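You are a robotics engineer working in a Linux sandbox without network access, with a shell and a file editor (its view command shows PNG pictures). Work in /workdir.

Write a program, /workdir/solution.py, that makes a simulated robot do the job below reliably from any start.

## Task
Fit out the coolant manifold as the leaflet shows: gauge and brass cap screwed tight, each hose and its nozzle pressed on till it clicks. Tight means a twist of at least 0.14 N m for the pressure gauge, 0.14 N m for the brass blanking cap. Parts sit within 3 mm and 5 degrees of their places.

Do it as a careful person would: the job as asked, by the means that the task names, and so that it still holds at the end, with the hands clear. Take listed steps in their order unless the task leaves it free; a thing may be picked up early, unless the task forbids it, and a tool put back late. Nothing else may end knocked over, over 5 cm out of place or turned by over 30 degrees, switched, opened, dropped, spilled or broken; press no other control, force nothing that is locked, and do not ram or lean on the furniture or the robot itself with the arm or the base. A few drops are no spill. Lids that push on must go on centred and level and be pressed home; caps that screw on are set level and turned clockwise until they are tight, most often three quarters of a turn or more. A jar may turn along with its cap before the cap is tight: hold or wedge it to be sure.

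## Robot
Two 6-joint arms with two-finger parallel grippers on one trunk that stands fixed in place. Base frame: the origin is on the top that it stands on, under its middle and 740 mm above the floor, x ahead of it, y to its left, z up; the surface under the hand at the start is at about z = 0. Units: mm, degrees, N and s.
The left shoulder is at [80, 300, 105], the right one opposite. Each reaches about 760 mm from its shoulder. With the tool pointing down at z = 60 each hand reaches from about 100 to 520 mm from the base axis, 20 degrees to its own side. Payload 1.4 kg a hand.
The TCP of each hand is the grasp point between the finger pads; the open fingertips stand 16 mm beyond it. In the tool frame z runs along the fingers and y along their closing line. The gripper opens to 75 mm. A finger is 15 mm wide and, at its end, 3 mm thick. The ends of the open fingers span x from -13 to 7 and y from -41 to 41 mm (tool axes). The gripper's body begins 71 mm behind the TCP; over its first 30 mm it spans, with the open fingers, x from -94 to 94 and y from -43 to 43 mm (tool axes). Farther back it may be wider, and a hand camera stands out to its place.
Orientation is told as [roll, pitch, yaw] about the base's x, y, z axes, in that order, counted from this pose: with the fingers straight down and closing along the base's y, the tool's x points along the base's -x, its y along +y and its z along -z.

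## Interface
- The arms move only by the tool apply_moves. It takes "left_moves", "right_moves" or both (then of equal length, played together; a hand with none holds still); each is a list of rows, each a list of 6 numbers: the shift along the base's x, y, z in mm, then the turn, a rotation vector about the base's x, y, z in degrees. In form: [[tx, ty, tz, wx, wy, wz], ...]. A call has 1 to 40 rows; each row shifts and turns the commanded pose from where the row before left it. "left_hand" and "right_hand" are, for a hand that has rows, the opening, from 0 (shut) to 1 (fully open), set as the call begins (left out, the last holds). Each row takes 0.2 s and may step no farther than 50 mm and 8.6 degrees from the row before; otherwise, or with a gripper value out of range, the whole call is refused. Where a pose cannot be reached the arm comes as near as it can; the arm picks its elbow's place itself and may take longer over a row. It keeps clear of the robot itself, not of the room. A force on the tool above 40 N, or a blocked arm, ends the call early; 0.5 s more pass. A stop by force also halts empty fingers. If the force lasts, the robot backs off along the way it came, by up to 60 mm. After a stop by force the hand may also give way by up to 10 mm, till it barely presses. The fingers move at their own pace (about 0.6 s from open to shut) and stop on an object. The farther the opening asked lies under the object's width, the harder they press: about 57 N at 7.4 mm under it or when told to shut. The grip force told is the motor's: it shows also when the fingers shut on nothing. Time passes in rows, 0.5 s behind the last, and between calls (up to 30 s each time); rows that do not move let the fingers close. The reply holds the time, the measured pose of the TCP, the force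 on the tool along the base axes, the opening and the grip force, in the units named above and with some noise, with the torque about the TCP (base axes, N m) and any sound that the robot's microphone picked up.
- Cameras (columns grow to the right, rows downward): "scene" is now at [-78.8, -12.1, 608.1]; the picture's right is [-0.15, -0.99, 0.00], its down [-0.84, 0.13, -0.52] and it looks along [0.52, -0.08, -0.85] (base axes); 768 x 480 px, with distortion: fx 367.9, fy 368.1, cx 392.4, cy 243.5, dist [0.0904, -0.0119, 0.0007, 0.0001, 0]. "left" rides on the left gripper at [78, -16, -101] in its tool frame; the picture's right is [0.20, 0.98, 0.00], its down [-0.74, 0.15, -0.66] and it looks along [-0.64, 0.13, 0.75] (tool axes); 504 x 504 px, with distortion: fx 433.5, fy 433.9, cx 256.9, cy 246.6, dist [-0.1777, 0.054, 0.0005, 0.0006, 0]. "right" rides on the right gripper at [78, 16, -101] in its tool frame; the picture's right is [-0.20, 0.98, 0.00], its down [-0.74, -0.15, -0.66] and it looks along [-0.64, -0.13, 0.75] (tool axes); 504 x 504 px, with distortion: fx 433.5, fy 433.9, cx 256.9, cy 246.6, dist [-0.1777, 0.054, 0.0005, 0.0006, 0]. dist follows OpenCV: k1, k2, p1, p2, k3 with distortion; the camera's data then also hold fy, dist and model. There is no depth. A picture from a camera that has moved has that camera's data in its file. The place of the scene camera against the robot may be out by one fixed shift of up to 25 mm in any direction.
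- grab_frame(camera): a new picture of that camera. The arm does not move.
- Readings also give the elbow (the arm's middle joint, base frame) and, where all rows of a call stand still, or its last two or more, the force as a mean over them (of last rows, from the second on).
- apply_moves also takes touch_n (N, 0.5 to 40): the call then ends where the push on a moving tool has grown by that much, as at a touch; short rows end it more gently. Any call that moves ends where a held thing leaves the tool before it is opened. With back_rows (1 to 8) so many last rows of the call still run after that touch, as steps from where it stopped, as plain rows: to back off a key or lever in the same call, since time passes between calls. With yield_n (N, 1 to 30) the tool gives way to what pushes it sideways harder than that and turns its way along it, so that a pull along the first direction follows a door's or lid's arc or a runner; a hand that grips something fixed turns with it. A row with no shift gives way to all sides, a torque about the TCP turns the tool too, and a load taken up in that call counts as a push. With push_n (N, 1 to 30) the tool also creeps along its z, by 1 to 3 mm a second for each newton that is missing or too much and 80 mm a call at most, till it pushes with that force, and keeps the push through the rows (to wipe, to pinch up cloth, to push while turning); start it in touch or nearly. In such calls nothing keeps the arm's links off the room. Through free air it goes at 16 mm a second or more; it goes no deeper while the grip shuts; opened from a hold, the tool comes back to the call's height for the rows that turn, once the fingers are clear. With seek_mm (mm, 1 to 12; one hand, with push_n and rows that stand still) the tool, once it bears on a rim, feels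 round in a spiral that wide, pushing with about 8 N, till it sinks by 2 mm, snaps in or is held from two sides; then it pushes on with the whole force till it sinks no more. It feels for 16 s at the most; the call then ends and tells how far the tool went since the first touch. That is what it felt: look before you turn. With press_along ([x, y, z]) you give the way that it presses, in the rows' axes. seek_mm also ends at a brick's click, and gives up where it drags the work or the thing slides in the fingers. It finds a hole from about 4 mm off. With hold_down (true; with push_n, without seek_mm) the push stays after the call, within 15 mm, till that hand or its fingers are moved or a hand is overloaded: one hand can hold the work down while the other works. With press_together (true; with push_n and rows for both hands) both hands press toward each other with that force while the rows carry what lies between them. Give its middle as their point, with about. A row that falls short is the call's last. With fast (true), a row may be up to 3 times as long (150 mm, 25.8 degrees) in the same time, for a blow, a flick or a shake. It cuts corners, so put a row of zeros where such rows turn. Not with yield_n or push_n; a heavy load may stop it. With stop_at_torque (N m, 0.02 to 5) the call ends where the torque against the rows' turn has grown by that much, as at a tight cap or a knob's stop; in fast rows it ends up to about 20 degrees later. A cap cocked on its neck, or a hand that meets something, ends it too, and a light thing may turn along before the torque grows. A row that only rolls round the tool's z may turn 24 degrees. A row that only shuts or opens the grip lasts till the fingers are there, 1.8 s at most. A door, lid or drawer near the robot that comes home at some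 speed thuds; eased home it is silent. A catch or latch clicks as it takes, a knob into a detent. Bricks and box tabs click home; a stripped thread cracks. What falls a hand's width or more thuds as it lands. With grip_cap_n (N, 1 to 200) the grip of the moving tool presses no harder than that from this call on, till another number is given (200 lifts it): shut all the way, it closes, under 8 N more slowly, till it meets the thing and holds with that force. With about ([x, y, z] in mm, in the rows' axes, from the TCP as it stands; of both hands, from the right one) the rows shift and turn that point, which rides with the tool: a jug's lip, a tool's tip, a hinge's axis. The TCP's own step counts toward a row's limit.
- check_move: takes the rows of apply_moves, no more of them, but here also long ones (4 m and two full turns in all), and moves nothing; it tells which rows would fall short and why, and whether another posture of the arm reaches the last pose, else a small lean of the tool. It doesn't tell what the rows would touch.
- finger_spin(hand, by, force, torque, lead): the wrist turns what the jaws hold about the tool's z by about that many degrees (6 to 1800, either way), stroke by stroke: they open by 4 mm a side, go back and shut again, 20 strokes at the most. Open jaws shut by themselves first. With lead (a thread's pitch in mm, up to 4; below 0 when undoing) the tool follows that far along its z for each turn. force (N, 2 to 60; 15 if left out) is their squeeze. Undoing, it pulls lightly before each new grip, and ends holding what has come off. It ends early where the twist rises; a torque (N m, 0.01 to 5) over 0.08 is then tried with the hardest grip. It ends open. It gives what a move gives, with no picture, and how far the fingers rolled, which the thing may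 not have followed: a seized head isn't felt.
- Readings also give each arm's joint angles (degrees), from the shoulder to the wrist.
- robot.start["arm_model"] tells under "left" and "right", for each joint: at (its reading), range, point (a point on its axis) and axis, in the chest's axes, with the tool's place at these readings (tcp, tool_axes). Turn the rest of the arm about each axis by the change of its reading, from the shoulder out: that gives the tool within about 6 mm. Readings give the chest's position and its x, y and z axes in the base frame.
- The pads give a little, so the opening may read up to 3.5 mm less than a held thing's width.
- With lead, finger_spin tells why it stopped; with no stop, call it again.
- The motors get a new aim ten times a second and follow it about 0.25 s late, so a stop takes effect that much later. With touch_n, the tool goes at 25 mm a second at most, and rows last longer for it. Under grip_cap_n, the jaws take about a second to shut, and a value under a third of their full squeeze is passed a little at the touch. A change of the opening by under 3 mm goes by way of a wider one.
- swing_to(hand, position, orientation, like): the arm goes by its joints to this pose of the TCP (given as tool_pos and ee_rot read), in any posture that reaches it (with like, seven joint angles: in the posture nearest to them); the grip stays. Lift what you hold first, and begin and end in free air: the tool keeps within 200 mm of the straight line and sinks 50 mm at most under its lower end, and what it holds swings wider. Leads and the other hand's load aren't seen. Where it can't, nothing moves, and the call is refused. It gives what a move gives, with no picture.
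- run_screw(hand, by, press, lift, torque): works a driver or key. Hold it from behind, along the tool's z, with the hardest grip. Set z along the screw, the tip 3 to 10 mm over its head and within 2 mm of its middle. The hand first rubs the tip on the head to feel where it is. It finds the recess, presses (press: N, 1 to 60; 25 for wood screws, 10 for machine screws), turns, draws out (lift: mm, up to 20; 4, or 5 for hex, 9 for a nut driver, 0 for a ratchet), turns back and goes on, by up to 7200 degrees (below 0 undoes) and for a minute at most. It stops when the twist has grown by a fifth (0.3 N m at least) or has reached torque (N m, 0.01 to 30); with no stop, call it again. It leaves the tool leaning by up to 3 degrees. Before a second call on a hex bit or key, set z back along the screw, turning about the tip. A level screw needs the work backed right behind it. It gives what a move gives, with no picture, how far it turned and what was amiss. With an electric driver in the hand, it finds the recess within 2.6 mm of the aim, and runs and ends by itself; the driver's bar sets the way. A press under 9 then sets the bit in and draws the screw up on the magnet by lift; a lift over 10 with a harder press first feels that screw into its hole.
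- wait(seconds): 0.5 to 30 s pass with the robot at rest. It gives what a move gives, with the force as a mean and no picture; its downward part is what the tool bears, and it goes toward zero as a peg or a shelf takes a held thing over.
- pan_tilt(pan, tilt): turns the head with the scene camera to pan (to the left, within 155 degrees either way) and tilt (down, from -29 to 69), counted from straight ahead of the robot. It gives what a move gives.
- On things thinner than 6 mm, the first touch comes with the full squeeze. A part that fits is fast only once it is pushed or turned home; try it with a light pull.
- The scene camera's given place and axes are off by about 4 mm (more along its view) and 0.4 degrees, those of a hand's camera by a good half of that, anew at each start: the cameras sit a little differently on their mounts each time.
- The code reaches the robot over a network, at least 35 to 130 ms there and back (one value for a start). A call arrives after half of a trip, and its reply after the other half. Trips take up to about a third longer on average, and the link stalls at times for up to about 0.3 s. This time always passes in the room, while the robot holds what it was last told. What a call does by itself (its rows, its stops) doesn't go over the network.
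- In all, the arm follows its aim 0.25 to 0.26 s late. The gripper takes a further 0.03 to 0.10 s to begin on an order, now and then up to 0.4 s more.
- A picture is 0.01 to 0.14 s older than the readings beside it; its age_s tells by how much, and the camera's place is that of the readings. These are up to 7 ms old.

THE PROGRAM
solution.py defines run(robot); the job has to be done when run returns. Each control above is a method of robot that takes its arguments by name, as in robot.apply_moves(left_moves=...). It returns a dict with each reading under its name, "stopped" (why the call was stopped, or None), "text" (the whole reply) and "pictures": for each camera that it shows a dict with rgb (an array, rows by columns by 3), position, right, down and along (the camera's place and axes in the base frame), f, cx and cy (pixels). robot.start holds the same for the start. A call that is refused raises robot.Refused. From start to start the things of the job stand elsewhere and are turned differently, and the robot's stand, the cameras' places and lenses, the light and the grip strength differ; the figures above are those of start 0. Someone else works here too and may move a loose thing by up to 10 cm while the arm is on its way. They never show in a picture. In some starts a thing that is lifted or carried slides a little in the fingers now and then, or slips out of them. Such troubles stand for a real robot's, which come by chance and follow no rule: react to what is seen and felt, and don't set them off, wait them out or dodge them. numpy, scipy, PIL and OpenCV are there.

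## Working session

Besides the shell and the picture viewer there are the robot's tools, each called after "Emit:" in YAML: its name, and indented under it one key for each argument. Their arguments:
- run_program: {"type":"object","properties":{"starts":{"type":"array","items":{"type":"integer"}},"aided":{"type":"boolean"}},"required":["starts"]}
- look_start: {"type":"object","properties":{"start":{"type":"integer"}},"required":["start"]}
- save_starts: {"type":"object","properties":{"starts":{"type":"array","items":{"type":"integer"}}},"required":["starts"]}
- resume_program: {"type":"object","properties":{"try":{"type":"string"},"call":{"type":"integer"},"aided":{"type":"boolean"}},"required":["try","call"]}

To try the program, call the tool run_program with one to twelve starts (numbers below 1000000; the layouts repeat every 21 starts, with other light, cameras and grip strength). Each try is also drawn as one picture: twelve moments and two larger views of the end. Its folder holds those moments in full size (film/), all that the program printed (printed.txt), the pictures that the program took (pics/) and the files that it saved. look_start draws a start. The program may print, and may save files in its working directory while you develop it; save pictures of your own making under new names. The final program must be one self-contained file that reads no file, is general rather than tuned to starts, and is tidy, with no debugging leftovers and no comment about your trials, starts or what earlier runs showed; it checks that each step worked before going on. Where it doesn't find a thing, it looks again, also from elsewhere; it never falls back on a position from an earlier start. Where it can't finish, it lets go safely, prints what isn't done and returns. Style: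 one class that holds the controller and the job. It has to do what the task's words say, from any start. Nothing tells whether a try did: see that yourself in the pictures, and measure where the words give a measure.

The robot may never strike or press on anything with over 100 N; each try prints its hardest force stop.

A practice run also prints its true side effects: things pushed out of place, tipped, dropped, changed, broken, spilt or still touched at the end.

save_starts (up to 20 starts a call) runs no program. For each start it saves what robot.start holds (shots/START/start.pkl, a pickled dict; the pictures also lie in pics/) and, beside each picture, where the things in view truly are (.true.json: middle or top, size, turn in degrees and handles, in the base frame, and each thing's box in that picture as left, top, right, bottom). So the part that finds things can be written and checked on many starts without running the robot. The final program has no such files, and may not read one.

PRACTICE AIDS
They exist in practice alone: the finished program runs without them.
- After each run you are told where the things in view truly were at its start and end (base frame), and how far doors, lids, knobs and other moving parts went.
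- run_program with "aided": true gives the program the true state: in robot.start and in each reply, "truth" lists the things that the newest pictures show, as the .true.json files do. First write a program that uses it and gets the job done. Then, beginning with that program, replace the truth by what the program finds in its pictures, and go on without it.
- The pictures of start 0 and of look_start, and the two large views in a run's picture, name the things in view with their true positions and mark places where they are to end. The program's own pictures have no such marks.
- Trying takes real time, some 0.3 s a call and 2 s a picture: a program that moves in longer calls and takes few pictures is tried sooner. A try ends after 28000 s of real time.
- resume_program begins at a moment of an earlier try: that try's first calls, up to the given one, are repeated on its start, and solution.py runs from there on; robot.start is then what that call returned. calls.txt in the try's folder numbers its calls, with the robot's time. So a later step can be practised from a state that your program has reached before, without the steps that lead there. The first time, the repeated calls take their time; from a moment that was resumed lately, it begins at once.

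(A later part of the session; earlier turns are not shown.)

```bash
cd /workdir/dev/src; head -c 29000 k_job.py
```

```text
    # ------------------------------------------------------------ keeping track of the loose parts

    def known(self, part):
        return next((thing for thing in self.loose if thing.sure and thing.part.name == part.name), None)

    def forget(self, *things):
        self.loose = [thing for thing in self.loose if not any(thing is gone for gone in things)]

    def note(self, found):
        """Takes in what a picture showed. A colour whose parts are all known leaves no room for guesses."""
        for new in sorted(found, key=lambda thing: -thing.score):
            rival = self.known(new.part)
            if new.sure and rival and apart(new, rival) > 25:
                min(new, rival, key=lambda thing: thing.score).sure = False
            near = [old for old in self.loose
                    if apart(new, old) < (15 if old.sure and new.sure and old is not rival else 25)]
            if all(new.sure and (old is rival or not old.sure or old.score < new.score) for old in near):
                new.looks = max([new.looks] + [old.looks for old in near], key=len)
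                self.forget(*near)
                self.loose.append(new)
        self.forget(*(thing for thing in self.loose if is_nut(thing, self.loose)))
        for parts in FAMILIES.values():
            if all(self.known(part) or self.is_fitted(part) for part in parts):
                self.forget(*(old for old in self.loose if not old.sure and old.part.colour == parts[0].colour))

    def survey(self, heading=0, pan=0):
        """Looks over the bench from the head. A part that is not where it was is no longer sure."""
        self.park(self.other(self.main))
        self.park(self.main, heading)
        self.turn_head(self.head + [pan, 0])
        view = self.scene_view()
        self.map_bench(view)
        found = self.parts_in(view, False)
        view.depth[manifold_mask(view, MANIFOLD_BLOCKS)] = 0
        for thing in self.loose:
            thing.looks = thing.looks * (not thing.sure)
            if thing.sure and in_sight(view, middle_of(thing) + 15 * circle(4)).all():
                thing.sure = any(apart(thing, new) < 30 for new in found)
        self.note(found)

    def look_at(self, point, earlier=(), towards=None):
        """Takes a close look at a point, past the things round it, and from a new side or the one asked for."""
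        for arm, back in product((self.main, self.other(self.main)), (0, 70)):
            joints, sight = self.viewpoints(arm, point, 180 + back, 260 + back)
            if len(joints):
                break
        else:
            raise Setback("no hand can look there")
        self.park(self.other(arm))
        if not arm.sights:
            self.learn_arm(arm)
            return self.look_at(point, earlier, towards)
        side = unit(sight * [1, 1, 0])
        cost = 6 * abs(unit(sight)[:, 2] + .72) + length(joints - self.joints(arm)) / 150
        cost += sum(3 * ramp(angle_between(side, before), 70, 0) for before in earlier)
        cost += 0 if towards is None else angle_between(side, towards) / 5
        blockers = [middle_of(thing) for thing in self.loose + self.fitted] + [[0, y, 0] for y in range(-120, 121, 40)]
        for offset in (np.array(blockers) - point) * [1, 1, 0]:
            cost += 2 * ramp(length(np.cross(side, offset)), 35, 15) * (20 < length(offset) < 85)
        order = np.argsort(cost)
        side = side[order[self.travel(arm, joints[order])]]
        view = self.hand_view(arm)
        self.map_bench(view, True)
        view.side, view.found = side, self.parts_in(view, True)
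        for new in view.found:
            new.sure = new.sure or any(agree(new, old) for old in self.loose)
        return view

    def inspect(self, thing):
        """Looks at a thing closely; it is forgotten if nothing like it shows there."""
        earlier, thing.looks = thing.looks, thing.looks + [Z]
        view = self.look_at(middle_of(thing), earlier)
        alike = [new for new in view.found if apart(new, thing) < 45]
        if alike or in_sight(view, middle_of(thing)[None]).all():
            self.forget(thing)
        for new in alike:
            new.looks = earlier + [view.side]
        self.note(view.found)

    def hiding_places(self):
        """Where a part may be that the head does not see: by the arm's foot, behind the manifold, anywhere."""
        by_foot = sorted(self.main.stand[:3, 3] * [1, 1, 0] + 110 * circle(5), key=length)
        rest = [(x, y, 0) for x in (-80, 160, -200) for y in (-100, 100, -240, 240)]
        return np.array([*by_foot[:3], *((50, y, 0) for y in (-140, 0, 140)), *by_foot[3:], *rest]) + 15 * Z

    def search_seat(self, part):
        """A part that slipped from the fingers may have stayed on its seat, where it is not yet fast."""
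        if not part.base or self.is_fitted(part.base):
            views = [self.look_at(part.seat + 15 * Z, towards=turn(angle * Z) @ X) for angle in (30, -30)]
            share, pose = self.presence(seated(part), views)
            if share > .6:
                self.loose.append(standing(part, part.seat))
                self.loose[-1].pose, self.loose[-1].stands, self.loose[-1].looks = shifted(pose, 4 * Z), False, [Z]

    def search_at(self, place):
        self.note(self.look_at(place).found)

    def locate(self, part):
        """Finds a part, and has a fresh close look at it and at whatever is only guessed at nearby."""
        self.survey()
        places = [(self.search_at, place) for place in self.hiding_places()]
        searches = [(self.survey, 50), (self.survey, -50), *places[:6], (self.search_seat, part),
                    (self.survey, 0, 45), (self.survey, 0, -45), *places[6:]]
        reach = WORKPLACE - 30
        for _ in range(60):
            thing = self.known(part)
            if thing:
                ends = np.array([middle_of(thing), part.seat])[:, :2]
                doubts = [other for other in self.loose if not other.looks and (
                    other is thing or not other.sure and length(ends - middle_of(other)[:2]).min() < 110)]
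                if not doubts:
                    return thing
            else:
                doubts = [guess for guess in self.loose if not guess.sure and guess.part.colour == part.colour
                          and len(guess.looks) < 3 and length(middle_of(guess)) < reach]
            with suppress(Setback):
                if doubts:
                    self.inspect(min(doubts, key=lambda it: (len(it.looks), it.part is not part, -it.match)))
                elif searches:
                    search, *arguments = searches.pop(0)
                    reach += 10
                    search(*arguments)
                else:
                    break
        self.failed_searches.append(part.name)
        raise Setback("it is not to be found")

    # ------------------------------------------------------------ choosing how to take and to put

    def strain(self, arm, poses, opening):
        """What each series of tool poses costs in closeness to things and to the joints' ends."""
        joints = joints_for(arm, poses)
        room = joint_room(arm, joints).min(-1)
        cost = np.full(room.shape, np.inf)
        usable = (room > 3) & (abs(np.diff(joints, axis=-2)) < 60).all((-1, -2))
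        if usable.any():
            gaps = self.gaps(arm, joints[usable], hand_balls(arm, opening) * [1, 1, 1, 1.15]).min(-2)
            clash = np.maximum(.5 - gaps[:, 1:], 0).sum(-1)
            cost[usable] = (12 * ramp(gaps[:, 0], 5, -5) ** 2 + 3 * ramp(gaps[:, 1], 5, 0) ** 2
                            + 12 * (ramp(gaps[:, 2:], 16, 0) ** 3).sum(-1) + 3 * ramp(room[usable], 20, 0) ** 2
                            + BARRED * (clash > 0) + 4 * clash)
            sight = moved(poses[usable][:, 3], ball_chain(arm.mount[:3, 3], PINCH, 6, 12)[2:9])
            blind = [part_gap(sight, thing) for thing in self.loose + self.fitted] + [block_gap(sight, *MANIFOLD_BLOCKS[0])]
            cost[usable] += 4 * ramp(np.array(blind), 6, -4).sum(0)
        return cost

    def takings(self, arm, thing, leans, heights):
        """Grips on a part and their costs: the best of each side and lean, narrowed down in a few rounds."""
        part, tilt = thing.part, angle_between(thing.pose[:3, 2], Z)
        low, high = np.array([[-200, leans[0], heights[0], -4], [200, leans[1], heights[1], 4]])
        tried = self.random.uniform(low, high, (6000, 4))
        for spread in (1, .5, 0):
            heading, lean, height, short = tried.T
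            short = np.maximum(short, 0)
            grips = frame(tool_rotation(heading, lean), np.outer(height, Z)) @ frame(position=-PINCH - np.outer(short, Z))
            tools = thing.pose @ grips
            likely = np.flatnonzero((tools[:, 2, 2] < -.45) & (abs(tools[:, 2, 1]) < .5)
                                    & (joint_room(arm, joints_for(arm, tools)) > 3))[:400]
            cost = (((lean - 28 * (not part.threaded)) / 22) ** 2).clip(max=6) + .3 * short + 40 * tools[:, 2, 1] ** 2
            cost += part.threaded * (tilt > 25) * np.maximum(abs(lean) - tilt + 45, 0) / 3
            cost += sum(12 * (length(step_between(failed, tools)) < 30) for failed in self.failed_grips)
            cost = cost[likely] + self.strain(arm, way_in(part, thing.pose, grips[likely], lifted), opening_for(part))
            order = np.argsort(cost)
            kinds = np.round(tried[likely[order], :2] / [25, 12])
            order = order[np.sort(np.unique(kinds, axis=0, return_index=True)[1])[:40]]
            if not spread or not len(order):
                break
            tried = np.tile(tried[likely[order]], (20, 1))
            tried[len(order):] += self.random.normal(0, spread, tried[len(order):].shape) * [8, 5, 3, 2]
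            tried = tried.clip(low, high)
        order = order[cost[order] < BARRED]
        return grips[likely[order]], cost[order]

    def seatings(self, arm, part, grips):
        """The part's poses on its seat, and what each of them costs with each grip."""
        poses = frame(turn(np.outer(TURNS, Z)), part.seat)
        return poses, self.strain(arm, way_in(part, poses, grips[:, None], raised), opening_for(part))

    def restings(self, arm, part, grip, berth):
        """Poses in which the part may be let go on a berth, and their costs: least if it will stand."""
        tilts = np.arange(-180, 180, 6)
        rotations = turn(np.outer(tilts, unit(grip[:3, 1] * [1, 1, 0])))
        rest = part.falls_to[abs(tilts)]
        tipping = np.where(rest > 0, 45, np.sum(part.falls_to == 0))
        cost = 14 * ((abs(tilts) - rest) / tipping) ** 2 + berth.detour * (rest > 0) + 30 * (rest > 170)
        usable = ((rotations @ grip[:3, 2])[:, 2] < -.33) & (part.falls_to[(abs(tilts) * 1.15).clip(max=180).astype(int)] == rest)
        chosen = best_first(np.arange(len(tilts)), cost + BARRED * ~usable)[:6]
        poses = resting_pose(part, turn(np.outer(TURNS[::2], Z)) @ rotations[chosen, None], berth.spot)
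        askew = (1 - unit(poses[..., :3, 2] * [1, 1, 0]) @ berth.along) * (rest[chosen, None] > 0)
        cost = cost[chosen, None] + 25 * askew + self.strain(arm, way_in(part, poses, grip, raised), opening_for(part))
        return poses.reshape(-1, 4, 4), cost.ravel()

    def stroke(self, arm, part, grip):
        """The longest clear clockwise turn of the hand over the part's nipple, as its first and last angle."""
        free = self.seatings(arm, part, grip[None])[1][0] < 9
        runs = np.array([np.cumprod(np.roll(free, -i)).sum() for i in range(len(free))])
        last = TURNS[runs.argmax()]
        return last + (runs.max() - 1) * (TURNS[1] - TURNS[0]), last

    @contextmanager
    def at_turn_of(self, thing, there=True):
        """Has the bench and the manifold as they will be when it is this part's turn."""
        loose, fitted = self.loose, self.fitted
        earlier = list(takewhile(lambda part: part.name != thing.part.name, PARTS))
        self.fitted = fitted + [seated(part) for part in earlier if not self.is_fitted(part)]
        self.loose = [thing] * there + [other for other in loose if not other.sure
                                        or other.part.name != thing.part.name and not self.is_fitted(other.part)]
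        try:
            yield
        finally:
            self.loose, self.fitted = loose, fitted

    def direct(self, thing):
        """The grips with which the main arm can take a part straight to its seat, and the least cost."""
        part = thing.part
        if part.threaded and thing.pose[2, 2] < .99:
            return [], BARRED
        with self.at_turn_of(thing):
            grips, cost = self.takings(self.main, thing, (0, 0) if part.threaded else (-85, 85), part.hold)
            if len(grips) and part.threaded:
                cost += BARRED * (np.subtract(*self.stroke(self.main, part, grips[0])) < 40)
            elif len(grips):
                cost += self.seatings(self.main, part, grips)[1].min(1) + 45 * has_fallen(thing)
        return best_first(grips, cost), cost.min(initial=BARRED)

    def berths(self, place):
        """A few bare spots where the main arm works well, not far from a place, and how a part is best laid there."""
        spots = self.random.uniform([-300, -350, 0], [200, 350, 0], (2000, 3))
        outward = (spots - self.main.stand[:3, 3]) * [1, 1, 0]
        room = np.min([on_map(self.clutter[LOW], spots), on_map(self.clutter[BULKY], spots) - 60,
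                       on_map(self.clutter[TALL], spots) - 90, length(np.maximum(abs(spots) - [60, 145, 0], 0)),
                       length(spots - self.trunk(self.main)[0, :3]) - 130,
                       *(length((spots - middle_of(other))[:, :2]) - 25 for other in self.loose)], 0)
        cost = 300 * ramp(room, 70, 30) + 3 * np.maximum(abs(length(outward) - 270) - 80, 0) + length(spots - place) / 3
        cost += 1e4 * (room < 25)
        for _ in range(4):
            best = cost.argmin()
            cost += 1e4 * (length(spots - spots[best]) < 60)
            yield Bag(spot=spots[best], along=unit(np.cross(Z, outward[best])), onward=0, detour=30)

    def shift(self, arm, thing, berths):
        """The arm's cheapest way to put a part on one of these berths, with the cost of going on from there."""
        part, best = thing.part, Bag(cost=np.inf)
        holds = {"blue": [(part.hold[0], part.height - 14)], "orange": [part.hold, (part.height - 9, part.height - 4)]}
        for heights in holds.get(part.colour, [part.hold]):
            grips, cost = self.takings(arm, thing, (-180, 180) if has_fallen(thing) else (-60, 66), heights)
            for berth in berths if len(grips) else ():
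                total = cost[:16] + [self.restings(arm, part, grip, berth)[1].min(initial=BARRED) for grip in grips[:16]]
                if total.min() + berth.onward < best.cost - 3:
                    best = Bag(do=self.relocate, arm=arm, thing=thing, grips=best_first(grips[:16], total), berth=berth,
                               cost=total.min() + berth.onward)
        return best

    def lay_for_standing(self, part, berth, berths):
        """The berth with the better way round to lay a part on it, and what it then costs to stand it up elsewhere."""
        others, ways = [Bag(**{**vars(other), "detour": BARRED}) for other in berths if other is not berth], []
        for along in (berth.along, -berth.along):
            thing = lying(part, resting_pose(part, swing(X, along) @ turn(part.falls_to[90] * Y), berth.spot))
            with self.at_turn_of(thing):
                cost = self.shift(self.main, thing, others).cost
            ways.append(Bag(spot=berth.spot, along=along, onward=0, detour=12 + min(cost, 50)))
        return min(ways, key=lambda way: way.detour)

    def removal(self, thing, limit):
        """A way to put a part on a handier spot that costs less than the limit; or None.

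        A part that cannot be stood there at once is first laid so that it can be stood up next.
        """
        berths, best = list(self.berths(middle_of(thing))), None
        for berth in berths:
            berth.onward, berth.detour = self.direct(standing(thing.part, berth.spot))[1], BARRED
        for lay in (False, True):
            if lay and limit > (20 if has_fallen(thing) else 60):
                berths = [self.lay_for_standing(thing.part, berth, berths) for berth in berths]
            elif lay:
                break
            for arm in (self.main, self.other(self.main)):
                move = self.shift(arm, thing, berths)
                if move.cost < limit:
                    best, limit = move, move.cost - 18
        return best

    def pushes(self, arm, thing, shift):
        """Series of tool poses in which the shut fingers come down behind a part and shift it, and their costs."""
        part, way, axis = thing.part, unit(shift), thing.pose[:3, 2]
        *angles, gap, height = self.random.uniform([-180, -30, -110, -3, 4], [180, 55, 110, 14, 10], (3000, 5)).T
        behind = abs(way @ axis) * part.height / 2 + length(np.cross(way, axis)) * part.radius + gap
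        tips = middle_of(thing) * [1, 1, 0] - np.outer(behind, way) + np.outer(height, Z)
        steps = np.array([45 * Z, 20 * Z, 0 * Z, shift / 2, shift, shift + 45 * Z])
        poses = frame(tool_rotation(*angles)[:, None], tips[:, None] + steps) @ frame(position=-FINGERTIP * Z)
        likely = np.flatnonzero(joint_room(arm, joints_for(arm, poses[:, 2])) > 3)[:300]
        return poses[likely], self.strain(arm, poses[likely], 0) + abs(gap[likely] - 11) / 2

    def sweep(self, thing):
        """A way to push a part that no hand can grip to where one can, or at least nearer; or None."""
        part, best, limit = thing.part, None, BARRED
        for shift in np.vstack([45 * circle(8), 100 * circle(8)]):
            trail = moved(shifted(thing.pose, np.outer([.2, .6, 1], shift)), part_balls(part))
            with self.at_turn_of(thing, there=False):
                if np.min(self.things_gaps(trail, trail)[2:] + [on_map(self.clutter[LOW], trail).min(-1) - 6]) < 1:
                    continue
                ways = [(arm, *self.pushes(arm, thing, shift)) for arm in self.arms]
            arm, poses, cost = min(ways, key=lambda way: way[2].min(initial=BARRED))
            pushed = lying(part, shifted(thing.pose, shift))
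            total = cost.min(initial=BARRED) + max(length(middle_of(pushed) - self.main.stand[:3, 3]) - 300, 0) / 12
            if total < limit:
                with self.at_turn_of(pushed):
                    total += min(self.takings(each, pushed, (-180, 180), part.hold)[1].min(initial=45) for each in self.arms)
            if total < limit:
                best, limit = Bag(do=self.rake, arm=arm, thing=thing, poses=best_first(poses, cost), pushed=pushed), total
        return best

    def clearing(self, thing):
        """A move that frees a part which no hand can grip: of a loose part round it or its seat, or a push; or None."""
        loose, ends, ranks = self.loose, np.array([middle_of(thing), thing.part.seat]), []
        for other in loose:
            distance = length(ends - middle_of(other)).min()
            if other.sure and other is not thing and distance < 130:
                self.loose = [it for it in loose if it is not other]
                ranks.append((self.direct(thing)[1] >= BARRED and not self.removal(thing, BARRED), distance, other))
                self.loose = loose
        for doubtful, _, other in sorted(ranks, key=lambda rank: rank[:2]):
            move = None if doubtful and has_fallen(thing) else self.removal(other, BARRED)
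            if move:
                return move
        return self.sweep(thing)

    # ------------------------------------------------------------ handling

    def sight_again(self, arm, thing, near):
        """Looks at the part ahead of the fingers, and gives its pose as the arm's readings have it.

        Where the picture is not plain, it can only nudge what the earlier look has told.
        """
        view = self.hand_view(arm)
        self.veil_known(view, self.fitted + self.loose, thing)
        family = next(name for name, parts in FAMILIES.items() if any(part is thing.part for part in parts))
        evidence, again = evidence_for(view, family), Bag(**vars(thing))
        fit_resting(view, again, (14, 9, 6, 4, 3, 2))
        grade(view, evidence, again, 1)
        if clarity(again) < 1.3 and not near:
            allowed = length(floor_of(view, middle_of(thing)[2]) - middle_of(thing)) < 45
            found = find_parts(view, family, [thing.part], allowed, True)
            again = max([again] + found, key=clarity)
        if clarity(again) < 1.25 or again.shown < .65:
            fit = fit_part(view, thing.part, thing.pose, (.6, .6, .2, .3, .3, .3), (6, 4, 3, 2))
            again.pose = fit.pose
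            grade(view, evidence, again, 1)
            if again.shown > .15 and again.fill < 0 and fit.share < .5:
                raise Setback("it is not where it was")
        axis = again.pose[:3, 2]
        if axis @ thing.pose[:3, 2] < .85:
            raise Setback("it lies otherwise than it seemed")
        thing.pose = frame(swing(thing.pose[:3, 2], axis) @ thing.pose[:3, :3], again.pose[:3, 3])
        return inverse(view.drift) @ thing.pose

    def grasp(self, arm, thing, grips):
        """Closes the fingers on a part with the first of these grips that can be reached."""
        part = thing.part
        self.park(self.other(arm))
        self.act(arm, STILL[:1], opening_for(part))
        grip = grips[self.travel(arm, joints_for(arm, way_in(part, thing.pose, grips, lifted)))]
        self.failed_grips.append(thing.pose @ grip)
        for near, back in enumerate((16, 0)):
            pose = thing.pose if self.is_fitted(part) else self.sight_again(arm, thing, near)
            goal = pose @ grip @ frame(position=-back * Z)
            if self.glide(arm, goal, 8, touch_n=9) and length((self.tool(arm) - goal)[:3, 3]) > 5:
                raise Setback("the fingers met something")
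            self.settle(arm, goal, 1.3)
        self.act(arm, STILL[:1], 0)
        narrowest = 2 * np.interp(carry(grip, [PINCH])[0, 2] + 5, *part.profile.T[::-1])
        if not max(narrowest - 5, SHUT) < self.opening(arm) < 2 * part.radius + 2.5:
            raise Setback("the fingers did not close on it")
        self.failed_grips.pop()
        arm.held = Bag(part=part, pose=inverse(grip), spread=(1.5, .7, 1.5, .5, .6 if thing.stands else 4, .5))

    def pick(self, arm, thing, grips):
        self.grasp(arm, thing, grips)
        self.forget(thing)
        goal = lifted(self.tool(arm))
        self.glide(arm, shifted(self.tool(arm), 15 * Z), 8)
        self.glide(arm, goal, 8, 2)
        self.check_hold(arm, self.hand_view(arm))

    def check_hold(self, arm, view):
        """Sees how the part sits between the fingers, in which it may have slid or turned."""
        held, part = arm.held, arm.held.part
        if self.opening(arm) < SHUT:
            arm.held = None
            raise Setback("it slipped out of the fingers")
        own = Bag(**{**vars(view), "pose": true_mount(arm, arm.calibration), "depth": view.depth.copy()})
        alike = [moved(inverse(view.tool) @ other.pose, part_balls(other.part) + [0, 0, 0, 2])
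                 for other in self.loose + self.fitted if other.sure and other.part.colour == part.colour]
        veil(own, np.vstack([hand_balls(arm, self.opening(arm)), *alike]))
        own.depth[(own.depth < FAR) | manifold_mask(view, SPIGOT_BLOCKS * (part.colour == "orange"))] = 0
        steady = fit_part(own, part, held.pose, held.spread, (7, 4, 3, 2, 2))
        pinch = frame(position=PINCH)
        slips = nudged(pinch, SLIPS) @ inverse(pinch) @ held.pose
        slid = max((fit_part(own, part, pose, (4, 1, 4, 1, 6, 1), (10, 6, 4, 3, 2, 2)) for pose in slips),
                   key=lambda fit: fit.good)
        held.pose, held.spread = (slid if slid.good > 1.2 * steady.good + 5 else steady).pose, np.full(6, .1)

    def bring(self, arm, poses):
        """Carries the held part over the first of these poses that can be reached, and gives that pose."""
        tools = poses @ inverse(arm.held.pose)
        return poses[self.travel(arm, joints_for(arm, np.stack([raised(tools), tools], 1)))]

    def line_up(self, arm, gap):
        """Brings the held part upright to this gap above what it goes on, by eye."""
        part = arm.held.part
        for attempt in range(4):
            view = self.hand_view(arm)
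            self.check_hold(arm, view)
            seat = part.seat
            if part.base:
                base = next(thing for thing in self.fitted if thing.part is part.base)
                self.veil_known(view, self.fitted, base)
                fit = fit_part(view, base.part, base.pose, (2, 2, 1, .7, .7, .7))
                if fit.share > .6:
                    seat = carry(fit.pose, [part.seat - base.part.seat])[0]
            now = view.tool @ arm.held.pose
            wanted = aligned(now, Z, seat + (OVERLAP + gap) * Z)
            if length(step_between(now, wanted) * [1, 1, .4, .5, .5, .5]) < 1.3:
                break
            goal = inverse(view.drift) @ wanted @ inverse(arm.held.pose)
            self.glide(arm, goal, 8)
            self.settle(arm, goal)
        return seat - (view.drift @ self.tool(arm) - self.tool(arm))[:3, 3]

    def foot(self, arm):
        return (self.tool(arm) @ arm.held.pose)[:3, 3]

    def ease(self, arm, axis=Z):
        """Takes the strain off the held part and puts its axis right, for the arm bends as it presses."""
        for _ in range(7):
            now, force = self.tool(arm) @ arm.held.pose, self.force(arm)
            if length(force) < 3 and angle_between(now[:3, 2], axis) < .8:
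                break
            goal = aligned(now, axis, now[:3, 3] + .8 * force * (length(force) > 2)) @ inverse(arm.held.pose)
            self.glide(arm, goal, 8, 2)

    def let_go(self, arm, axis=Z):
        """Opens, and draws the fingers back the way they point."""
        part, grip = arm.held.part, inverse(arm.held.pose)
        self.ease(arm, axis)
        self.act(arm, STILL[:1], opening_for(part))
        arm.held = None
        self.glide(arm, self.tool(arm) @ frame(position=-standoff(part, grip) * Z), 8, 2)

    def set_down(self, arm, berth):
        part = arm.held.part
        pose = self.bring(arm, best_first(*self.restings(arm, part, inverse(arm.held.pose), berth)))
        self.check_hold(arm, self.hand_view(arm))
        goal = aligned(self.tool(arm) @ arm.held.pose, pose[:3, 2], pose[:3, 3] + 7 * Z) @ inverse(arm.held.pose)
        if not self.glide(arm, goal, 8, touch_n=8):
            self.settle(arm, goal, 1.5)
        self.act(arm, STILL[:10], push_n=3, press_along=DOWN)
        lies = part.falls_to[int(angle_between(pose[:3, 2], Z))]
        self.loose.append(lying(part, pose) if lies else standing(part, self.foot(arm) * [1, 1, 0]))
        self.let_go(arm, pose[:3, 2])

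    def relocate(self, move):
        self.pick(move.arm, move.thing, move.grips)
        self.set_down(move.arm, move.berth)

    def rake(self, move):
        arm = move.arm
        self.park(self.other(arm))
        self.act(arm, STILL[:1], 0)
        poses = move.poses[self.travel(arm, joints_for(arm, move.poses))]
        poses = inverse(self.hand_view(arm).drift) @ poses
        self.settle(arm, poses[0], 1.3)
        for pose in poses[2], poses[4]:
            self.glide(arm, pose, 8, touch_n=8)
        self.forget(move.thing)
        self.loose.append(move.pushed)
        self.glide(arm, shifted(self.tool(arm), 45 * Z), 8, 2)

    def press_on(self, arm):
        part = arm.held.part
        poses, cost = self.seatings(arm, part, inverse(arm.held.pose)[None])
        self.bring(arm, best_first(poses, cost[0]))
        for attempt in range(4):
            seat = self.line_up(arm, 3)
            self.act(arm, STILL[:15], push_n=15 + 2 * attempt, press_along=DOWN, **seeking(attempt))
            if "snap" in self.reading["text"]:
                return
            self.ease(arm)
            self.glide(arm, shifted(self.tool(arm), 12 * Z), 8, 2)
        raise Setback("it does not click")

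    def twist(self, arm, goal, angle, **options):
        """Turns the tool clockwise about the upright through the held part's seat, and sinks with the thread."""
        part = arm.held.part
        angles = np.linspace(0, angle, 2 + int(abs(angle) / 15))[1:]
        about = frame(position=part.seat)
        poses = about @ frame(turn(np.outer(-angles, Z)), np.outer(-angles * PITCH / 360, Z)) @ inverse(about) @ goal
        joints = joints_for(arm, np.concatenate([goal[None], poses]))
        return self.act(arm, self.rows_along(arm, joints[1:] - joints[0] + self.joints(arm)), **options)

    def screw_on(self, arm):
        part = arm.held.part
        first, last = self.stroke(arm, part, inverse(arm.held.pose))
        first = min(first, last + 
```

```bash
cd /workdir/dev/src; tail -c +28700 k_job.py
```

```text
concatenate([goal[None], poses]))
        return self.act(arm, self.rows_along(arm, joints[1:] - joints[0] + self.joints(arm)), **options)

    def screw_on(self, arm):
        part = arm.held.part
        first, last = self.stroke(arm, part, inverse(arm.held.pose))
        first = min(first, last + 170)
        self.bring(arm, frame(turn(np.outer(np.arange(first, last + 20, -10), Z)), part.seat))
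        for attempt in range(4):
            seat = self.line_up(arm, 2)
            self.act(arm, STILL[:12], push_n=5, press_along=DOWN, **seeking(attempt))
            if self.foot(arm)[2] < seat[2] + 6.2:
                break
            self.ease(arm)
            self.glide(arm, shifted(self.tool(arm), 10 * Z), 8, 2)
        else:
            raise Setback("it does not go on its nipple")
        grip, turned, slow = inverse(arm.held.pose), 0, 0

        def angle():
            """The part's turn on its seat, as the grip gives it, near the stroke."""
            now = (self.tool(arm) @ arm.held.pose)[:2, 0]
            return (np.degrees(np.arctan2(now[1], now[0])) - last + 90) % 360 + last - 90

        while turned < 1600:
            before = angle()
            if before < last + 4:
                self.ease(arm)
                self.act(arm, STILL[:1], opening_for(part))
                self.twist(arm, self.tool(arm), before - first)
                height = max(4.5 - turned * PITCH / 360, 0)
                self.settle(arm, frame(turn(first * Z), seat + height * Z) @ grip, 1)
                self.act(arm, STILL[:1], 0)
                continue
            if slow:
                self.twist(arm, self.tool(arm), 3)
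                self.act(arm, STILL[:2])
                torque = self.reading[arm.side + "_moment"][2]
                if torque > TIGHT:
                    return
                slow = 6 if torque > .1 else slow - 1
            else:
                push = dict(push_n=4, press_along=DOWN) if turned < 60 else {}
                slow = 6 * bool(self.twist(arm, self.tool(arm), before - last, stop_at_torque=.14, **push))
            turned += max(before - angle(), 1)
        raise Setback("it does not get tight")

    # ------------------------------------------------------------ checking the work

    def fills(self, view, thing, poses):
        """For each pose of a part on the manifold: the pixels with its colour, and all its pixels in sight."""
        self.veil_known(view, self.fitted + self.loose, thing)
        view.depth[view.depth > length(middle_of(thing) - view.pose[:3, 3])] = FAR
        shown = (view.depth == FAR).astype(np.float32)
        images = shown * view.maps[thing.part.colour], shown
        masks = [silhouette(view, thing.part, pose, 1) for pose in poses]
        return np.array([[(patch(image, corner, mask.shape) * mask).sum() for mask, corner in masks] for image in images])

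    def presence(self, thing, views):
        """How fully a part's seat shows its colour, and the pose that explains that best.

        The first is nan where the pictures do not tell, as with brass on brass.
        """
        poses = frame(turn(LEANS if thing.part.base else LEANS[:1]), thing.part.seat)
        coloured, shown = sum(self.fills(view, thing, poses) for view in views)
        best = np.argmax(2 * coloured - shown)
        return coloured[best] / shown[best] if shown[best] > 200 and thing.part is not CAP else np.nan, poses[best]

    def axis_of(self, thing, views):
        """A nozzle's axis. Each picture tells only how it leans across the line of sight."""
        normals = list(.15 * thing.pose[:3, :2].T)
        for view in views:
            self.fills(view, thing, [])
            fit = fit_part(view, thing.part, thing.pose, (2, 2, 2, 5, 5, 5))
            if fit.share > .6 and fit.good > 30:
                normals.append(unit(np.cross(thing.part.seat - view.pose[:3, 3], fit.pose[:3, 2])))
        normals = np.array(normals)
        return unit(np.r_[np.linalg.lstsq(normals[:, :2], -normals[:, 2], rcond=None)[0], 1])

    def review(self):
        """Looks at the work from three sides; notes which parts have come off and how the nozzles lean."""
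        self.act(self.main, STILL[:1], 75)
        views = [self.look_at(115 * Z, towards=turn(angle * Z) @ X) for angle in (45, 0, -45)]
        for thing in list(self.fitted):
            share, thing.pose = self.presence(thing, views)
            if share < .35:
                self.fitted = [other for other in self.fitted if thing.part.name not in
                               (other.part.name, other.part.base and other.part.base.name)]
            elif thing.part.base:
                thing.pose = frame(swing(Z, self.axis_of(thing, views)), thing.part.seat)
        return True

    def leaning(self):
        return [thing for thing in self.fitted if angle_between(thing.pose[:3, 2], Z) > 3]

    def straighten(self, thing):
        """Stands a nozzle upright on its ball, and presses it home again."""
        self.grasp(self.main, thing, self.takings(self.main, thing, (0, 66), thing.part.hold)[0])
        self.ease(self.main)
        self.act(self.main, STILL[:10], push_n=12, press_along=DOWN)
        self.let_go(self.main)
        thing.pose = seated(thing.part).pose

    # ------------------------------------------------------------ the whole job

    def fetch(self, part):
        """Finds a part and the grips that take it to its seat; first moves it, or what is in the way, if need be."""
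        for tries_left in range(5, -1, -1):
            thing = self.locate(part)
            grips, cost = self.direct(thing)
            move = self.removal(thing, cost - 8) if cost > 15 and tries_left else None
            if not move and len(grips):
                return thing, grips
            move = move or tries_left and self.clearing(thing)
            if not move:
                break
            if move.arm.sights:
                move.do(move)
            else:
                self.learn_arm(move.arm)
        raise Setback("no hand can get at it")

    def fit(self, part):
        """Takes a part from the bench to its seat, and sees that it stays there."""
        arm, thing = self.main, seated(part)
        self.pick(arm, *self.fetch(part))
        (self.screw_on if part.threaded else self.press_on)(arm)
        self.fitted.append(thing)
        self.let_go(arm)
        if not part.threaded and self.presence(thing, [self.hand_view(arm)])[0] < .25:
            self.fitted.pop()
            raise Setback("it did not stay on")

    def recover(self):
        """After a setback: nothing stays in the fingers, and they come clear."""
        for arm in self.arms:
            for berth in self.berths(self.tool(arm)[:3, 3]):
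                with suppress(*self.troubles):
                    if arm.held and self.opening(arm) > SHUT and not self.is_fitted(arm.held.part):
                        self.set_down(arm, berth)
            held, arm.held = arm.held, None
            with suppress(*self.troubles):
                if self.tool(arm)[2, 3] < 200:
                    self.act(arm, STILL[:1], opening_for(held.part) if held else max(self.opening(arm), 30))
                    self.glide(arm, self.tool(arm) @ frame(position=-40 * Z), 8, 2)

    def attempt(self, step, *arguments):
        """Does a step; if it fails, says why and makes the hands ready to go on."""
        try:
            return step(*arguments)
        except self.troubles as trouble:
            print(f"Setback in {step.__name__}: {trouble}")
            self.recover()

    def assemble(self, tries):
        """Fits what is missing, in the leaflet's order. Hoses hem the arm in, so later parts are first put handy."""
        for index, part in enumerate(PARTS):
            if part is LONG_HOSE and not self.is_fitted(part):
                for later in PARTS[index + 1:]:
                    if not self.is_fitted(later):
                        self.attempt(self.fetch, later) or self.attempt(self.fetch, later)
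            for _ in range(tries):
                ready = not part.base or self.is_fitted(part.base)
                if ready and not self.is_fitted(part) and self.failed_searches.count(part.name) < 3:
                    self.attempt(self.fit, part)

    def work(self):
        if self.attempt(self.begin):
            for tries in (6, 3, 1, 0, 0):
                self.assemble(tries)
                for thing in self.leaning():
                    self.attempt(self.straighten, thing)
                if self.attempt(self.review) and len(self.fitted) == len(PARTS) and not self.leaning():
                    break
            for arm in self.arms:
                self.attempt(self.park, arm)
        faults = [part.name + " not fitted" for part in PARTS if not self.is_fitted(part)]
        faults += [thing.part.name + " not upright" for thing in self.leaning()]
        print("Not done: " + ", ".join(faults) if faults else "The manifold is fitted out.")


def run(robot):
    Job(robot).work()
```

```bash
cd /workdir/dev/src; cat j_job.py
```

```text
# ---------------------------------------------------------------- the job

PARKED = np.array([0., -30, -5, 45, 0, 0])
DRAWN_IN = np.array([0., -25, 5, 84, 0, 0])
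STILL, DOWN = np.zeros((40, 6)), [0, 0, -1]
TURNS = np.arange(0., 360, 10)
BARRED = 100.
SHUT = 1.5  # fingers no wider apart than this hold nothing
LEANS = np.vstack([0 * Z, *(angle * circle(angle // 2 + 2) for angle in range(8, 41, 8))])
SLIPS = np.array([[x, 0, z, 0, tilt, 0.] for x, z, tilt in
                  ((0, 0, 0), (0, 6, 0), (0, -5, 0), (5, 3, 0), (-5, 0, 0), (0, 0, 10), (0, 0, -10))])
TIGHT = .42  # N m: the 0.14 that is asked for, with room for the friction in the reading


class Setback(Exception):
    """A step did not work out; the part is looked for and tried again."""


def tool_rotation(heading, tilt, spin=0.):
    """Fingers tilted from straight down towards a heading, the camera on the low side unless spun."""
    heading, tilt, spin = (np.asarray(angle, float)[..., None] for angle in (heading, tilt, spin))
    return turn(heading * Z) @ turn(-tilt * Y) @ turn(spin * Z) @ TOOL_DOWN


def opening_for(part):
    return 2 * part.radius + 18


def seeking(attempt):
    """After two misses, the tool feels round for the seat, ever wider."""
    return {"seek_mm": 3 * attempt - 1} if attempt > 1 else {}


def seated(part):
    return Bag(part=part, pose=frame(position=part.seat), stands=True, sure=True)


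def standing(part, place):
    return Bag(part=part, pose=frame(position=place), stands=True, sure=True, looks=[], score=1.5, match=.75, sight=-Z)


def resting_pose(part, rotation, spot):
    """The part turned like this, touching the bench, with its middle over a spot."""
    axis = rotation[..., 2]
    foot = part.foot[angle_between(axis, Z).round().astype(int)]
    return frame(rotation, spot - axis * [1, 1, 0] * part.height / 2 + foot[..., None] * Z)


def lying(part, pose):
    return Bag(**{**vars(standing(part, Z)), "pose": pose, "stands": False})


def best_first(options, cost):
    """The options that are not barred, the cheapest first."""
    return options[np.argsort(cost)[:(cost < BARRED).sum()]]


def lifted(tool):
    return shifted(tool @ frame(position=-25 * Z), 15 * Z)


def raised(tool):
    return shifted(tool, 35 * Z)


def standoff(part, grip):
    """How far back from a grip the fingertips are well clear of the part."""
    return 32 + np.clip(part.height - grip[..., 2, 3], 0, 35) * abs(grip[..., 2, 2])


def way_in(part, pose, grip, away):
    """The tool's poses on its way to a grip on a part, and then away with the part."""
    tool, back = pose @ grip, standoff(part, grip)[..., None] * Z
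    return np.stack([tool @ frame(position=-share * back) for share in (1, .6, .25, 0)] + [away(tool)], -3)


class Job:
    def __init__(self, robot):
        self.robot, self.reading = robot, robot.start
        self.random = np.random.default_rng(0)
        self.arms = [make_arm(robot.start, side) for side in ("left", "right")]
        self.main = None
        self.scene_stand = None
        self.covered = np.zeros(MAP_CELLS.shape[:2], bool)
        self.strewn, self.unseen = self.covered.copy(), ~self.covered
        self.clutter = {}
        self.loose, self.fitted = [], []
        self.failed_grips, self.failed_searches = [], []
        self.head = np.array(robot.start["head pan, tilt"], float)
        self.troubles = Setback, robot.Refused, ValueError, IndexError, cv2.error

    # ------------------------------------------------------------ readings

    def joints(self, arm):
        return backward(arm, inverse(arm.root) @ read_pose(self.reading, arm.side))

    def tool(self, arm):
        return true_tool(arm, self.joints(arm), arm.calibration)

    def opening(self, arm):
        return self.reading[arm.side + "_opening"]

    def force(self, arm):
        return arm.stand[:3, :3] @ self.reading[arm.side + "_contact_force"]

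    def is_fitted(self, part):
        return any(thing.part.name == part.name for thing in self.fitted)

    def other(self, arm):
        return self.arms[arm is self.arms[0]]

    # ------------------------------------------------------------ room

    def hand(self, arm):
        """The hand and what it holds, in the tool's frame."""
        balls = hand_balls(arm, self.opening(arm))
        return np.vstack([balls, moved(arm.held.pose, part_balls(arm.held.part))]) if arm.held else balls

    def links(self, arm):
        return moved(placed_root(arm), link_balls(arm, self.joints(arm)))

    def body(self, arm):
        return np.vstack([self.links(arm), moved(self.tool(arm), self.hand(arm))])

    def trunk(self, arm):
        return moved(placed_root(arm) @ inverse(arm.root), TRUNK)

    def things_gaps(self, low, high):
        """The gaps to clutter that may be harmless, to the bench, and to each other thing.

        The balls that are only among the high ones are not checked against low things.
        """
        doubtful = [prism_gap(on_map(self.clutter[height], low), low, height) for height in (LOW, FOREIGN)]
        gaps = [np.minimum(*doubtful), (high[..., 2] - high[..., 3]).min(-1)]
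        gaps += [prism_gap(on_map(self.clutter[height], high), high, height) for height in (BULKY, TALL)]
        gaps += [np.min([block_gap(low, *block) for block in MANIFOLD_BLOCKS], 0)]
        return gaps + [part_gap(high, thing) for thing in self.loose + self.fitted]

    def gaps(self, arm, joints, hand):
        """For each posture: the gaps to all things, and to the robot itself."""
        links = link_balls(arm, joints).astype(np.float32)
        own = own_gap(moved(forward(arm, joints)[0], hand).astype(np.float32), links)
        hand = moved(true_tool(arm, joints, arm.calibration), hand).astype(np.float32)
        both = np.concatenate([hand, moved(placed_root(arm), links[..., 5:, :]).astype(np.float32)], -2)
        others = np.vstack([self.trunk(arm), self.links(self.other(arm))]).astype(np.float32)
        return np.stack(self.things_gaps(hand, both) + [own + 8, ball_gap(both[..., ::2, :], others) - 5], -1)

    # ------------------------------------------------------------ moving

    def act(self, arm, rows, opening=None, **options):
        """Plays rows, in calls of at most 40, till they end or one is stopped."""
        if opening is not None:
            options[arm.side + "_hand"] = float(np.clip(opening / 75, 0, 1))
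        for first in range(0, len(rows), 40):
            options[arm.side + "_moves"] = np.round(rows[first:first + 40], 3).tolist()
            self.reading = self.robot.apply_moves(**options)
            if self.reading["stopped"]:
                break
        return self.reading["stopped"]

    def rows_along(self, arm, path, pace=35., count=None):
        """Even rows from where the arm is through a path of joint angles."""
        path = np.vstack([self.joints(arm), path])
        fine = np.linspace(path[:-1], path[1:], 12, axis=1).reshape(-1, 6)
        poses = forward(arm, fine)[0]
        steps = step_between(poses[:-1], poses[1:])
        done = np.r_[0, np.cumsum(np.maximum(length(steps[:, :3]), 5 * length(steps[:, 3:])))]
        marks = np.linspace(0, done[-1], (count or int(done[-1] / pace) + 1) + 1)
        poses = forward(arm, np.stack([np.interp(marks, done, column) for column in fine.T], -1))[0]
        return step_between(poses[:-1], poses[1:])

    def is_allowed(self, arm, path):
        rows = self.rows_along(arm, path, count=40)
        return "short" not in self.robot.check_move(**{arm.side + "_moves": rows.tolist()})["text"]

    def ranked_paths(self, arm, vias, goal):
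        """Joint paths by pairs of postures and their costs, the cheapest first: short, clear, and low with a part in hand."""
        start, hand = self.joints(arm), self.hand(arm)
        least = np.minimum(self.gaps(arm, np.array([start, goal]), hand).min(0) - 2, 15)
        vias = vias[(joint_room(arm, vias) > 3).all(1) & (link_ends(arm, vias)[..., 3].real > 60).all(1)]
        corners = np.concatenate([np.tile(start, (len(vias), 1, 1)), vias, np.tile(goal, (len(vias), 1, 1))], 1)
        paths = np.linspace(corners[:, :-1], corners[:, 1:], 12, axis=2).reshape(len(corners), 36, 6)
        gaps = self.gaps(arm, paths, hand)
        dread = 20 * (ramp(gaps, 50, 0) ** 3).sum(-1) + bool(arm.held) * true_tool(arm, paths, arm.calibration)[..., 2, 3] / 30
        clash = np.maximum(least - gaps, 0)[..., 1:].max(1).sum(1)
        cost = (abs(np.diff(paths, axis=1)).max(-1) * (1 + dread[:, 1:])).sum(1) + 1e4 * (clash > 0) + 100 * clash
        return corners[np.argsort(cost), 1:], np.sort(cost)

    def route(self, arm, goal, onward):
        """The best of some raised joint paths that keeps well clear of everything; or None."""
        start = self.joints(arm)
        for spread in (.6, 1.3):
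            lift = self.random.normal([0, -18, -12, 0, 0, 0], [7, 12, 14, 14, 6, 6], (40, 2, 6)) * spread
            lift[::2, 1] = lift[::2, 0]
            lift[:8] *= np.linspace(0, .5, 8)[:, None, None]
            vias = start + (goal - start) * np.sort(self.random.uniform(0, 1, (40, 2, 1)), 1) + lift
            paths, cost = self.ranked_paths(arm, vias, goal)
            for scatter in (4, 3, 2) if arm.held and len(paths) else ():
                vias = np.tile(paths[:8, :2], (5, 1, 1))
                vias[8:] += self.random.normal(0, scatter, vias[8:].shape)
                paths, cost = self.ranked_paths(arm, vias, goal)
            for path in paths[cost < 1e4][:3]:
                if self.is_allowed(arm, np.vstack([path, onward])):
                    return path
        return None

    def travel(self, arm, goals):
        """Goes to the first of these postures that can be reached, and tells which that was.

        A goal may list further postures, which the arm must then be able to go on to.
        """
        for index, goal in enumerate(goals[:12]):
            goal = np.atleast_2d(goal)
            path = self.route(arm, goal[0], goal[1:])
            if path is not None:
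                if self.act(arm, np.vstack([self.rows_along(arm, path, 20 if arm.held else 35), STILL[:2]])):
                    raise Setback("the move was stopped: " + self.reading["stopped"])
                return index
        raise Setback("no free way")

    def glide(self, arm, pose, pace=20., still=0, **options):
        """Moves the tool straight to a pose."""
        start = self.tool(arm)
        path = joints_for(arm, nudged(start, step_between(start, pose) * np.linspace(.2, 1, 5)[:, None]))
        if joint_room(arm, path).min() < -20:
            raise Setback("out of reach")
        return self.act(arm, np.vstack([self.rows_along(arm, path, pace), np.zeros((still, 6))]), **options)

    def settle(self, arm, pose, within=.7):
        """The soft arm stops short of its aim, so the rest is asked for again, with less insistence each time."""
        for slack in (1, 1.2, 1.5, 2, 2.5):
            if length(step_between(self.tool(arm), pose) * [1, 1, 1, .5, .5, .5]) < within * slack:
                return
            if self.glide(arm, pose) or length(self.force(arm)) > 15:
                break
        if length(step_between(self.tool(arm), pose)) > 5:
            raise Setback("the hand does not get to its place")

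    def park(self, arm, heading=0):
        posture = PARKED + heading * np.eye(6)[0]
        if abs(self.joints(arm) - posture).max() > 10:
            self.travel(arm, [posture])

    # ------------------------------------------------------------ looking

    def veil_known(self, view, things, but=None):
        """Marks what the robot and these parts hide."""
        balls = [moved(thing.pose, part_balls(thing.part)) for thing in things if thing.sure and thing is not but]
        veil(view, np.vstack([view.robot, *balls]) + [0, 0, 0, 1])

    def turn_head(self, angles):
        if abs(angles - self.reading["head pan, tilt"]).max() > 2:
            self.reading = self.robot.pan_tilt(pan=float(angles[0]), tilt=float(angles[1]))

    def scene_view(self):
        picture = self.robot.grab_frame(camera="scene")["pictures"]["scene"]
        told = read_camera(picture)
        view = make_view(picture, told)
        first = self.scene_stand is None
        if first:
            manifold = find_manifold(view)
            if manifold is None:
                return None
            self.scene_stand = inverse(manifold)
        view.pose = self.scene_stand @ told
        if first:
            weight = np.diag(np.array([20, 20, 15, .3, .3, 2]) ** -2.)
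            view.pose = fit_edges(view, manifold_edges, inverse, view.pose, weight, (5, 3, 2, 2)).pose
            self.scene_stand = view.pose @ inverse(told)
            manifold = inverse(self.scene_stand)
            manifold = frame(turn(turn_of(manifold[:3, :3]) * Z), manifold[:3, 3] * [1, 1, 0])
            for arm in self.arms:
                arm.stand = inverse(manifold) @ arm.root
            self.main = min(self.arms, key=lambda arm: length(arm.stand[:2, 3]))
        view.robot = np.vstack([*map(self.body, self.arms), self.trunk(self.main)]) + [0, 0, 0, 12]
        return view

    def map_bench(self, view, close=False):
        """Notes what covers the bench. Close views only mend the map of low things such as boards."""
        self.veil_known(view, self.fitted)
        view.depth[manifold_mask(view, MANIFOLD_BLOCKS)] = 0
        cells = np.concatenate([MAP_CELLS, 0 * MAP_CELLS[..., :1]], -1)
        pixels = project(view, cells)
        depth = sample(view.depth, pixels, -FAR)
        shown, covered = depth > .99 * FAR, sample(view.maps["bench"], pixels) < .3
        if close:
            shown &= length(cells - view.pose[:3, 3] - 190 * view.pose[:3, 2]) < 170
        else:
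            self.covered = np.where(shown, covered, self.covered) & (abs(MAP_CELLS) > [45, 145]).any(-1)
            self.unseen &= depth < 0
            self.clutter = bulk_maps(self.covered, self.unseen)
        own = cv2.dilate(view.maps["blue"] + view.maps["warm"], np.ones((5, 5)))
        self.strewn = np.where(shown, covered & (sample(own, pixels) < .3), self.strewn)
        self.clutter[LOW] = distance_map(cv2.medianBlur(self.strewn.astype(np.uint8), 3) > 0)

    def parts_in(self, view, close):
        """The loose parts that a picture shows clear of the manifold and the clutter."""
        self.veil_known(view, self.fitted)
        floor = floor_of(view, 15)
        room = np.min([on_map(self.clutter[height], floor) for height in (BULKY, TALL)], 0)
        allowed = (room > -8) & (length(floor - view.pose[:3, 3]) < (420 if close else 1100))
        found = []
        for family, parts in FAMILIES.items():
            upright = any(thing.sure and thing.part is GAUGE for thing in self.loose + found)
            parts = [part for part in parts if not self.is_fitted(part) and not (upright and part is FALLEN_GAUGE)]
            if parts:
                new = find_parts(view, family, parts, allowed, close, self.loose)
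                found += [thing for thing in new if all(apart(thing, old) > 30 for old in found if old.stands)]
        return found

    def hand_view(self, arm):
        """A picture from the hand, placed by the manifold where enough of that shows."""
        picture = self.robot.grab_frame(camera=arm.side)["pictures"][arm.side]
        joints = backward(arm, inverse(arm.root) @ read_camera(picture) @ inverse(arm.mount))
        pose, slopes = camera_slopes(arm, joints, arm.calibration)
        view = make_view(picture, pose)
        own = self.hand(arm)
        view.robot = moved(pose @ inverse(true_mount(arm, arm.calibration)), own)
        self.veil_known(view, self.fitted + self.loose)
        doubt = slopes @ arm.doubt @ slopes.T + np.diag(PICTURE_SPREAD ** 2)
        span = min(100, 8 * np.sqrt(doubt[:3, :3].trace() / 4 + doubt[3:, 3:].trace() * 4))
        reaches, start = ((12, 8, 5, 3, 2, 2), aim_at_manifold(view, span)) if span > 20 else ((6, 4, 3, 2, 2), None)
        fit = fit_edges(view, manifold_edges, inverse, pose, np.linalg.inv(doubt), reaches, start)
        view.placed = fit.good > (60 if arm.sights else 130) and fit.share > (.45 if arm.sights else .6)
        if view.placed:
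            arm.sights.append((joints, fit.pose, loosened(2 * fit.weight, PICTURE_SPREAD)))
            calibrate(arm, 3)
            view.pose = fit.pose
        view.tool = view.pose @ inverse(true_mount(arm, arm.calibration))
        view.robot = np.vstack([moved(view.tool, own), self.links(self.other(arm))[:10]])
        view.drift = view.tool @ inverse(self.tool(arm))
        return view

    def viewpoints(self, arm, target, nearest, farthest, room=30):
        """Clear postures that show a point beside the fingers, with their lines of sight."""
        *angles, distance = self.random.uniform([-180, -30, -45, nearest], [180, 50, 45, farthest], (3000, 4)).T
        rotation = tool_rotation(*angles)
        sight = rotation @ unit(arm.mount[:3, 2] + .35 * Z) * distance[:, None]
        joints = joints_for(arm, frame(rotation, target - sight - rotation @ arm.mount[:3, 3]))
        usable = np.flatnonzero((joint_room(arm, joints) > 5) & (sight[:, 2] < -.4 * distance))[:500]
        usable = usable[self.gaps(arm, joints[usable], self.hand(arm)).min(-1) > room]
        return joints[usable], sight[usable]

    def learn_arm(self, arm):
        """Calibrates an arm by looking at the manifold: first as a whole, then from the most telling places."""
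        for attempt in range(12):
            if len(arm.sights) >= 6:
                return
            self.park(self.other(arm))
            target = np.array([0, self.random.uniform(-40, 40) * bool(arm.sights), 30])
            joints, sight = self.viewpoints(arm, target, *((190, 260, 30) if arm.sights else (320, 380, 50)))
            if not len(joints):
                continue
            cost = angle_between(sight, np.array([.65, 0, -.75])) + self.random.uniform(0, 5 * attempt + 1, len(sight))
            if arm.sights:
                slopes = camera_slopes(arm, joints, arm.calibration)[1] / PICTURE_SPREAD[:, None]
                gain = np.linalg.slogdet(np.eye(6) + slopes @ arm.doubt @ slopes.transpose(0, 2, 1))[1]
                cost = np.maximum(cost - 20 - 10 * len(arm.sights), 0) / 3 - gain
            with suppress(Setback):
                self.travel(arm, joints[np.argsort(cost)])
                self.hand_view(arm)
        if len(arm.sights) < 3:
            raise Setback(f"the {arm.side} hand's camera does not find the manifold")

    def begin(self):
        """Lifts the arms out of the way, finds the manifold and calibrates the arm that is nearer to it."""
        for arm in self.arms:
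            drawn_in = DRAWN_IN + self.joints(arm) * [1, 0, 0, 0, 0, 0]
            self.act(arm, self.rows_along(arm, [drawn_in, PARKED]), opening=50)
        for self.head in [self.head, *np.array([[pan, 55.] for pan in (-30, 30, 0, -60, 60)])]:
            self.turn_head(self.head)
            view = self.scene_view()
            if view:
                self.map_bench(view)
                self.learn_arm(self.main)
                return True
        raise Setback("the manifold is not in sight")
```

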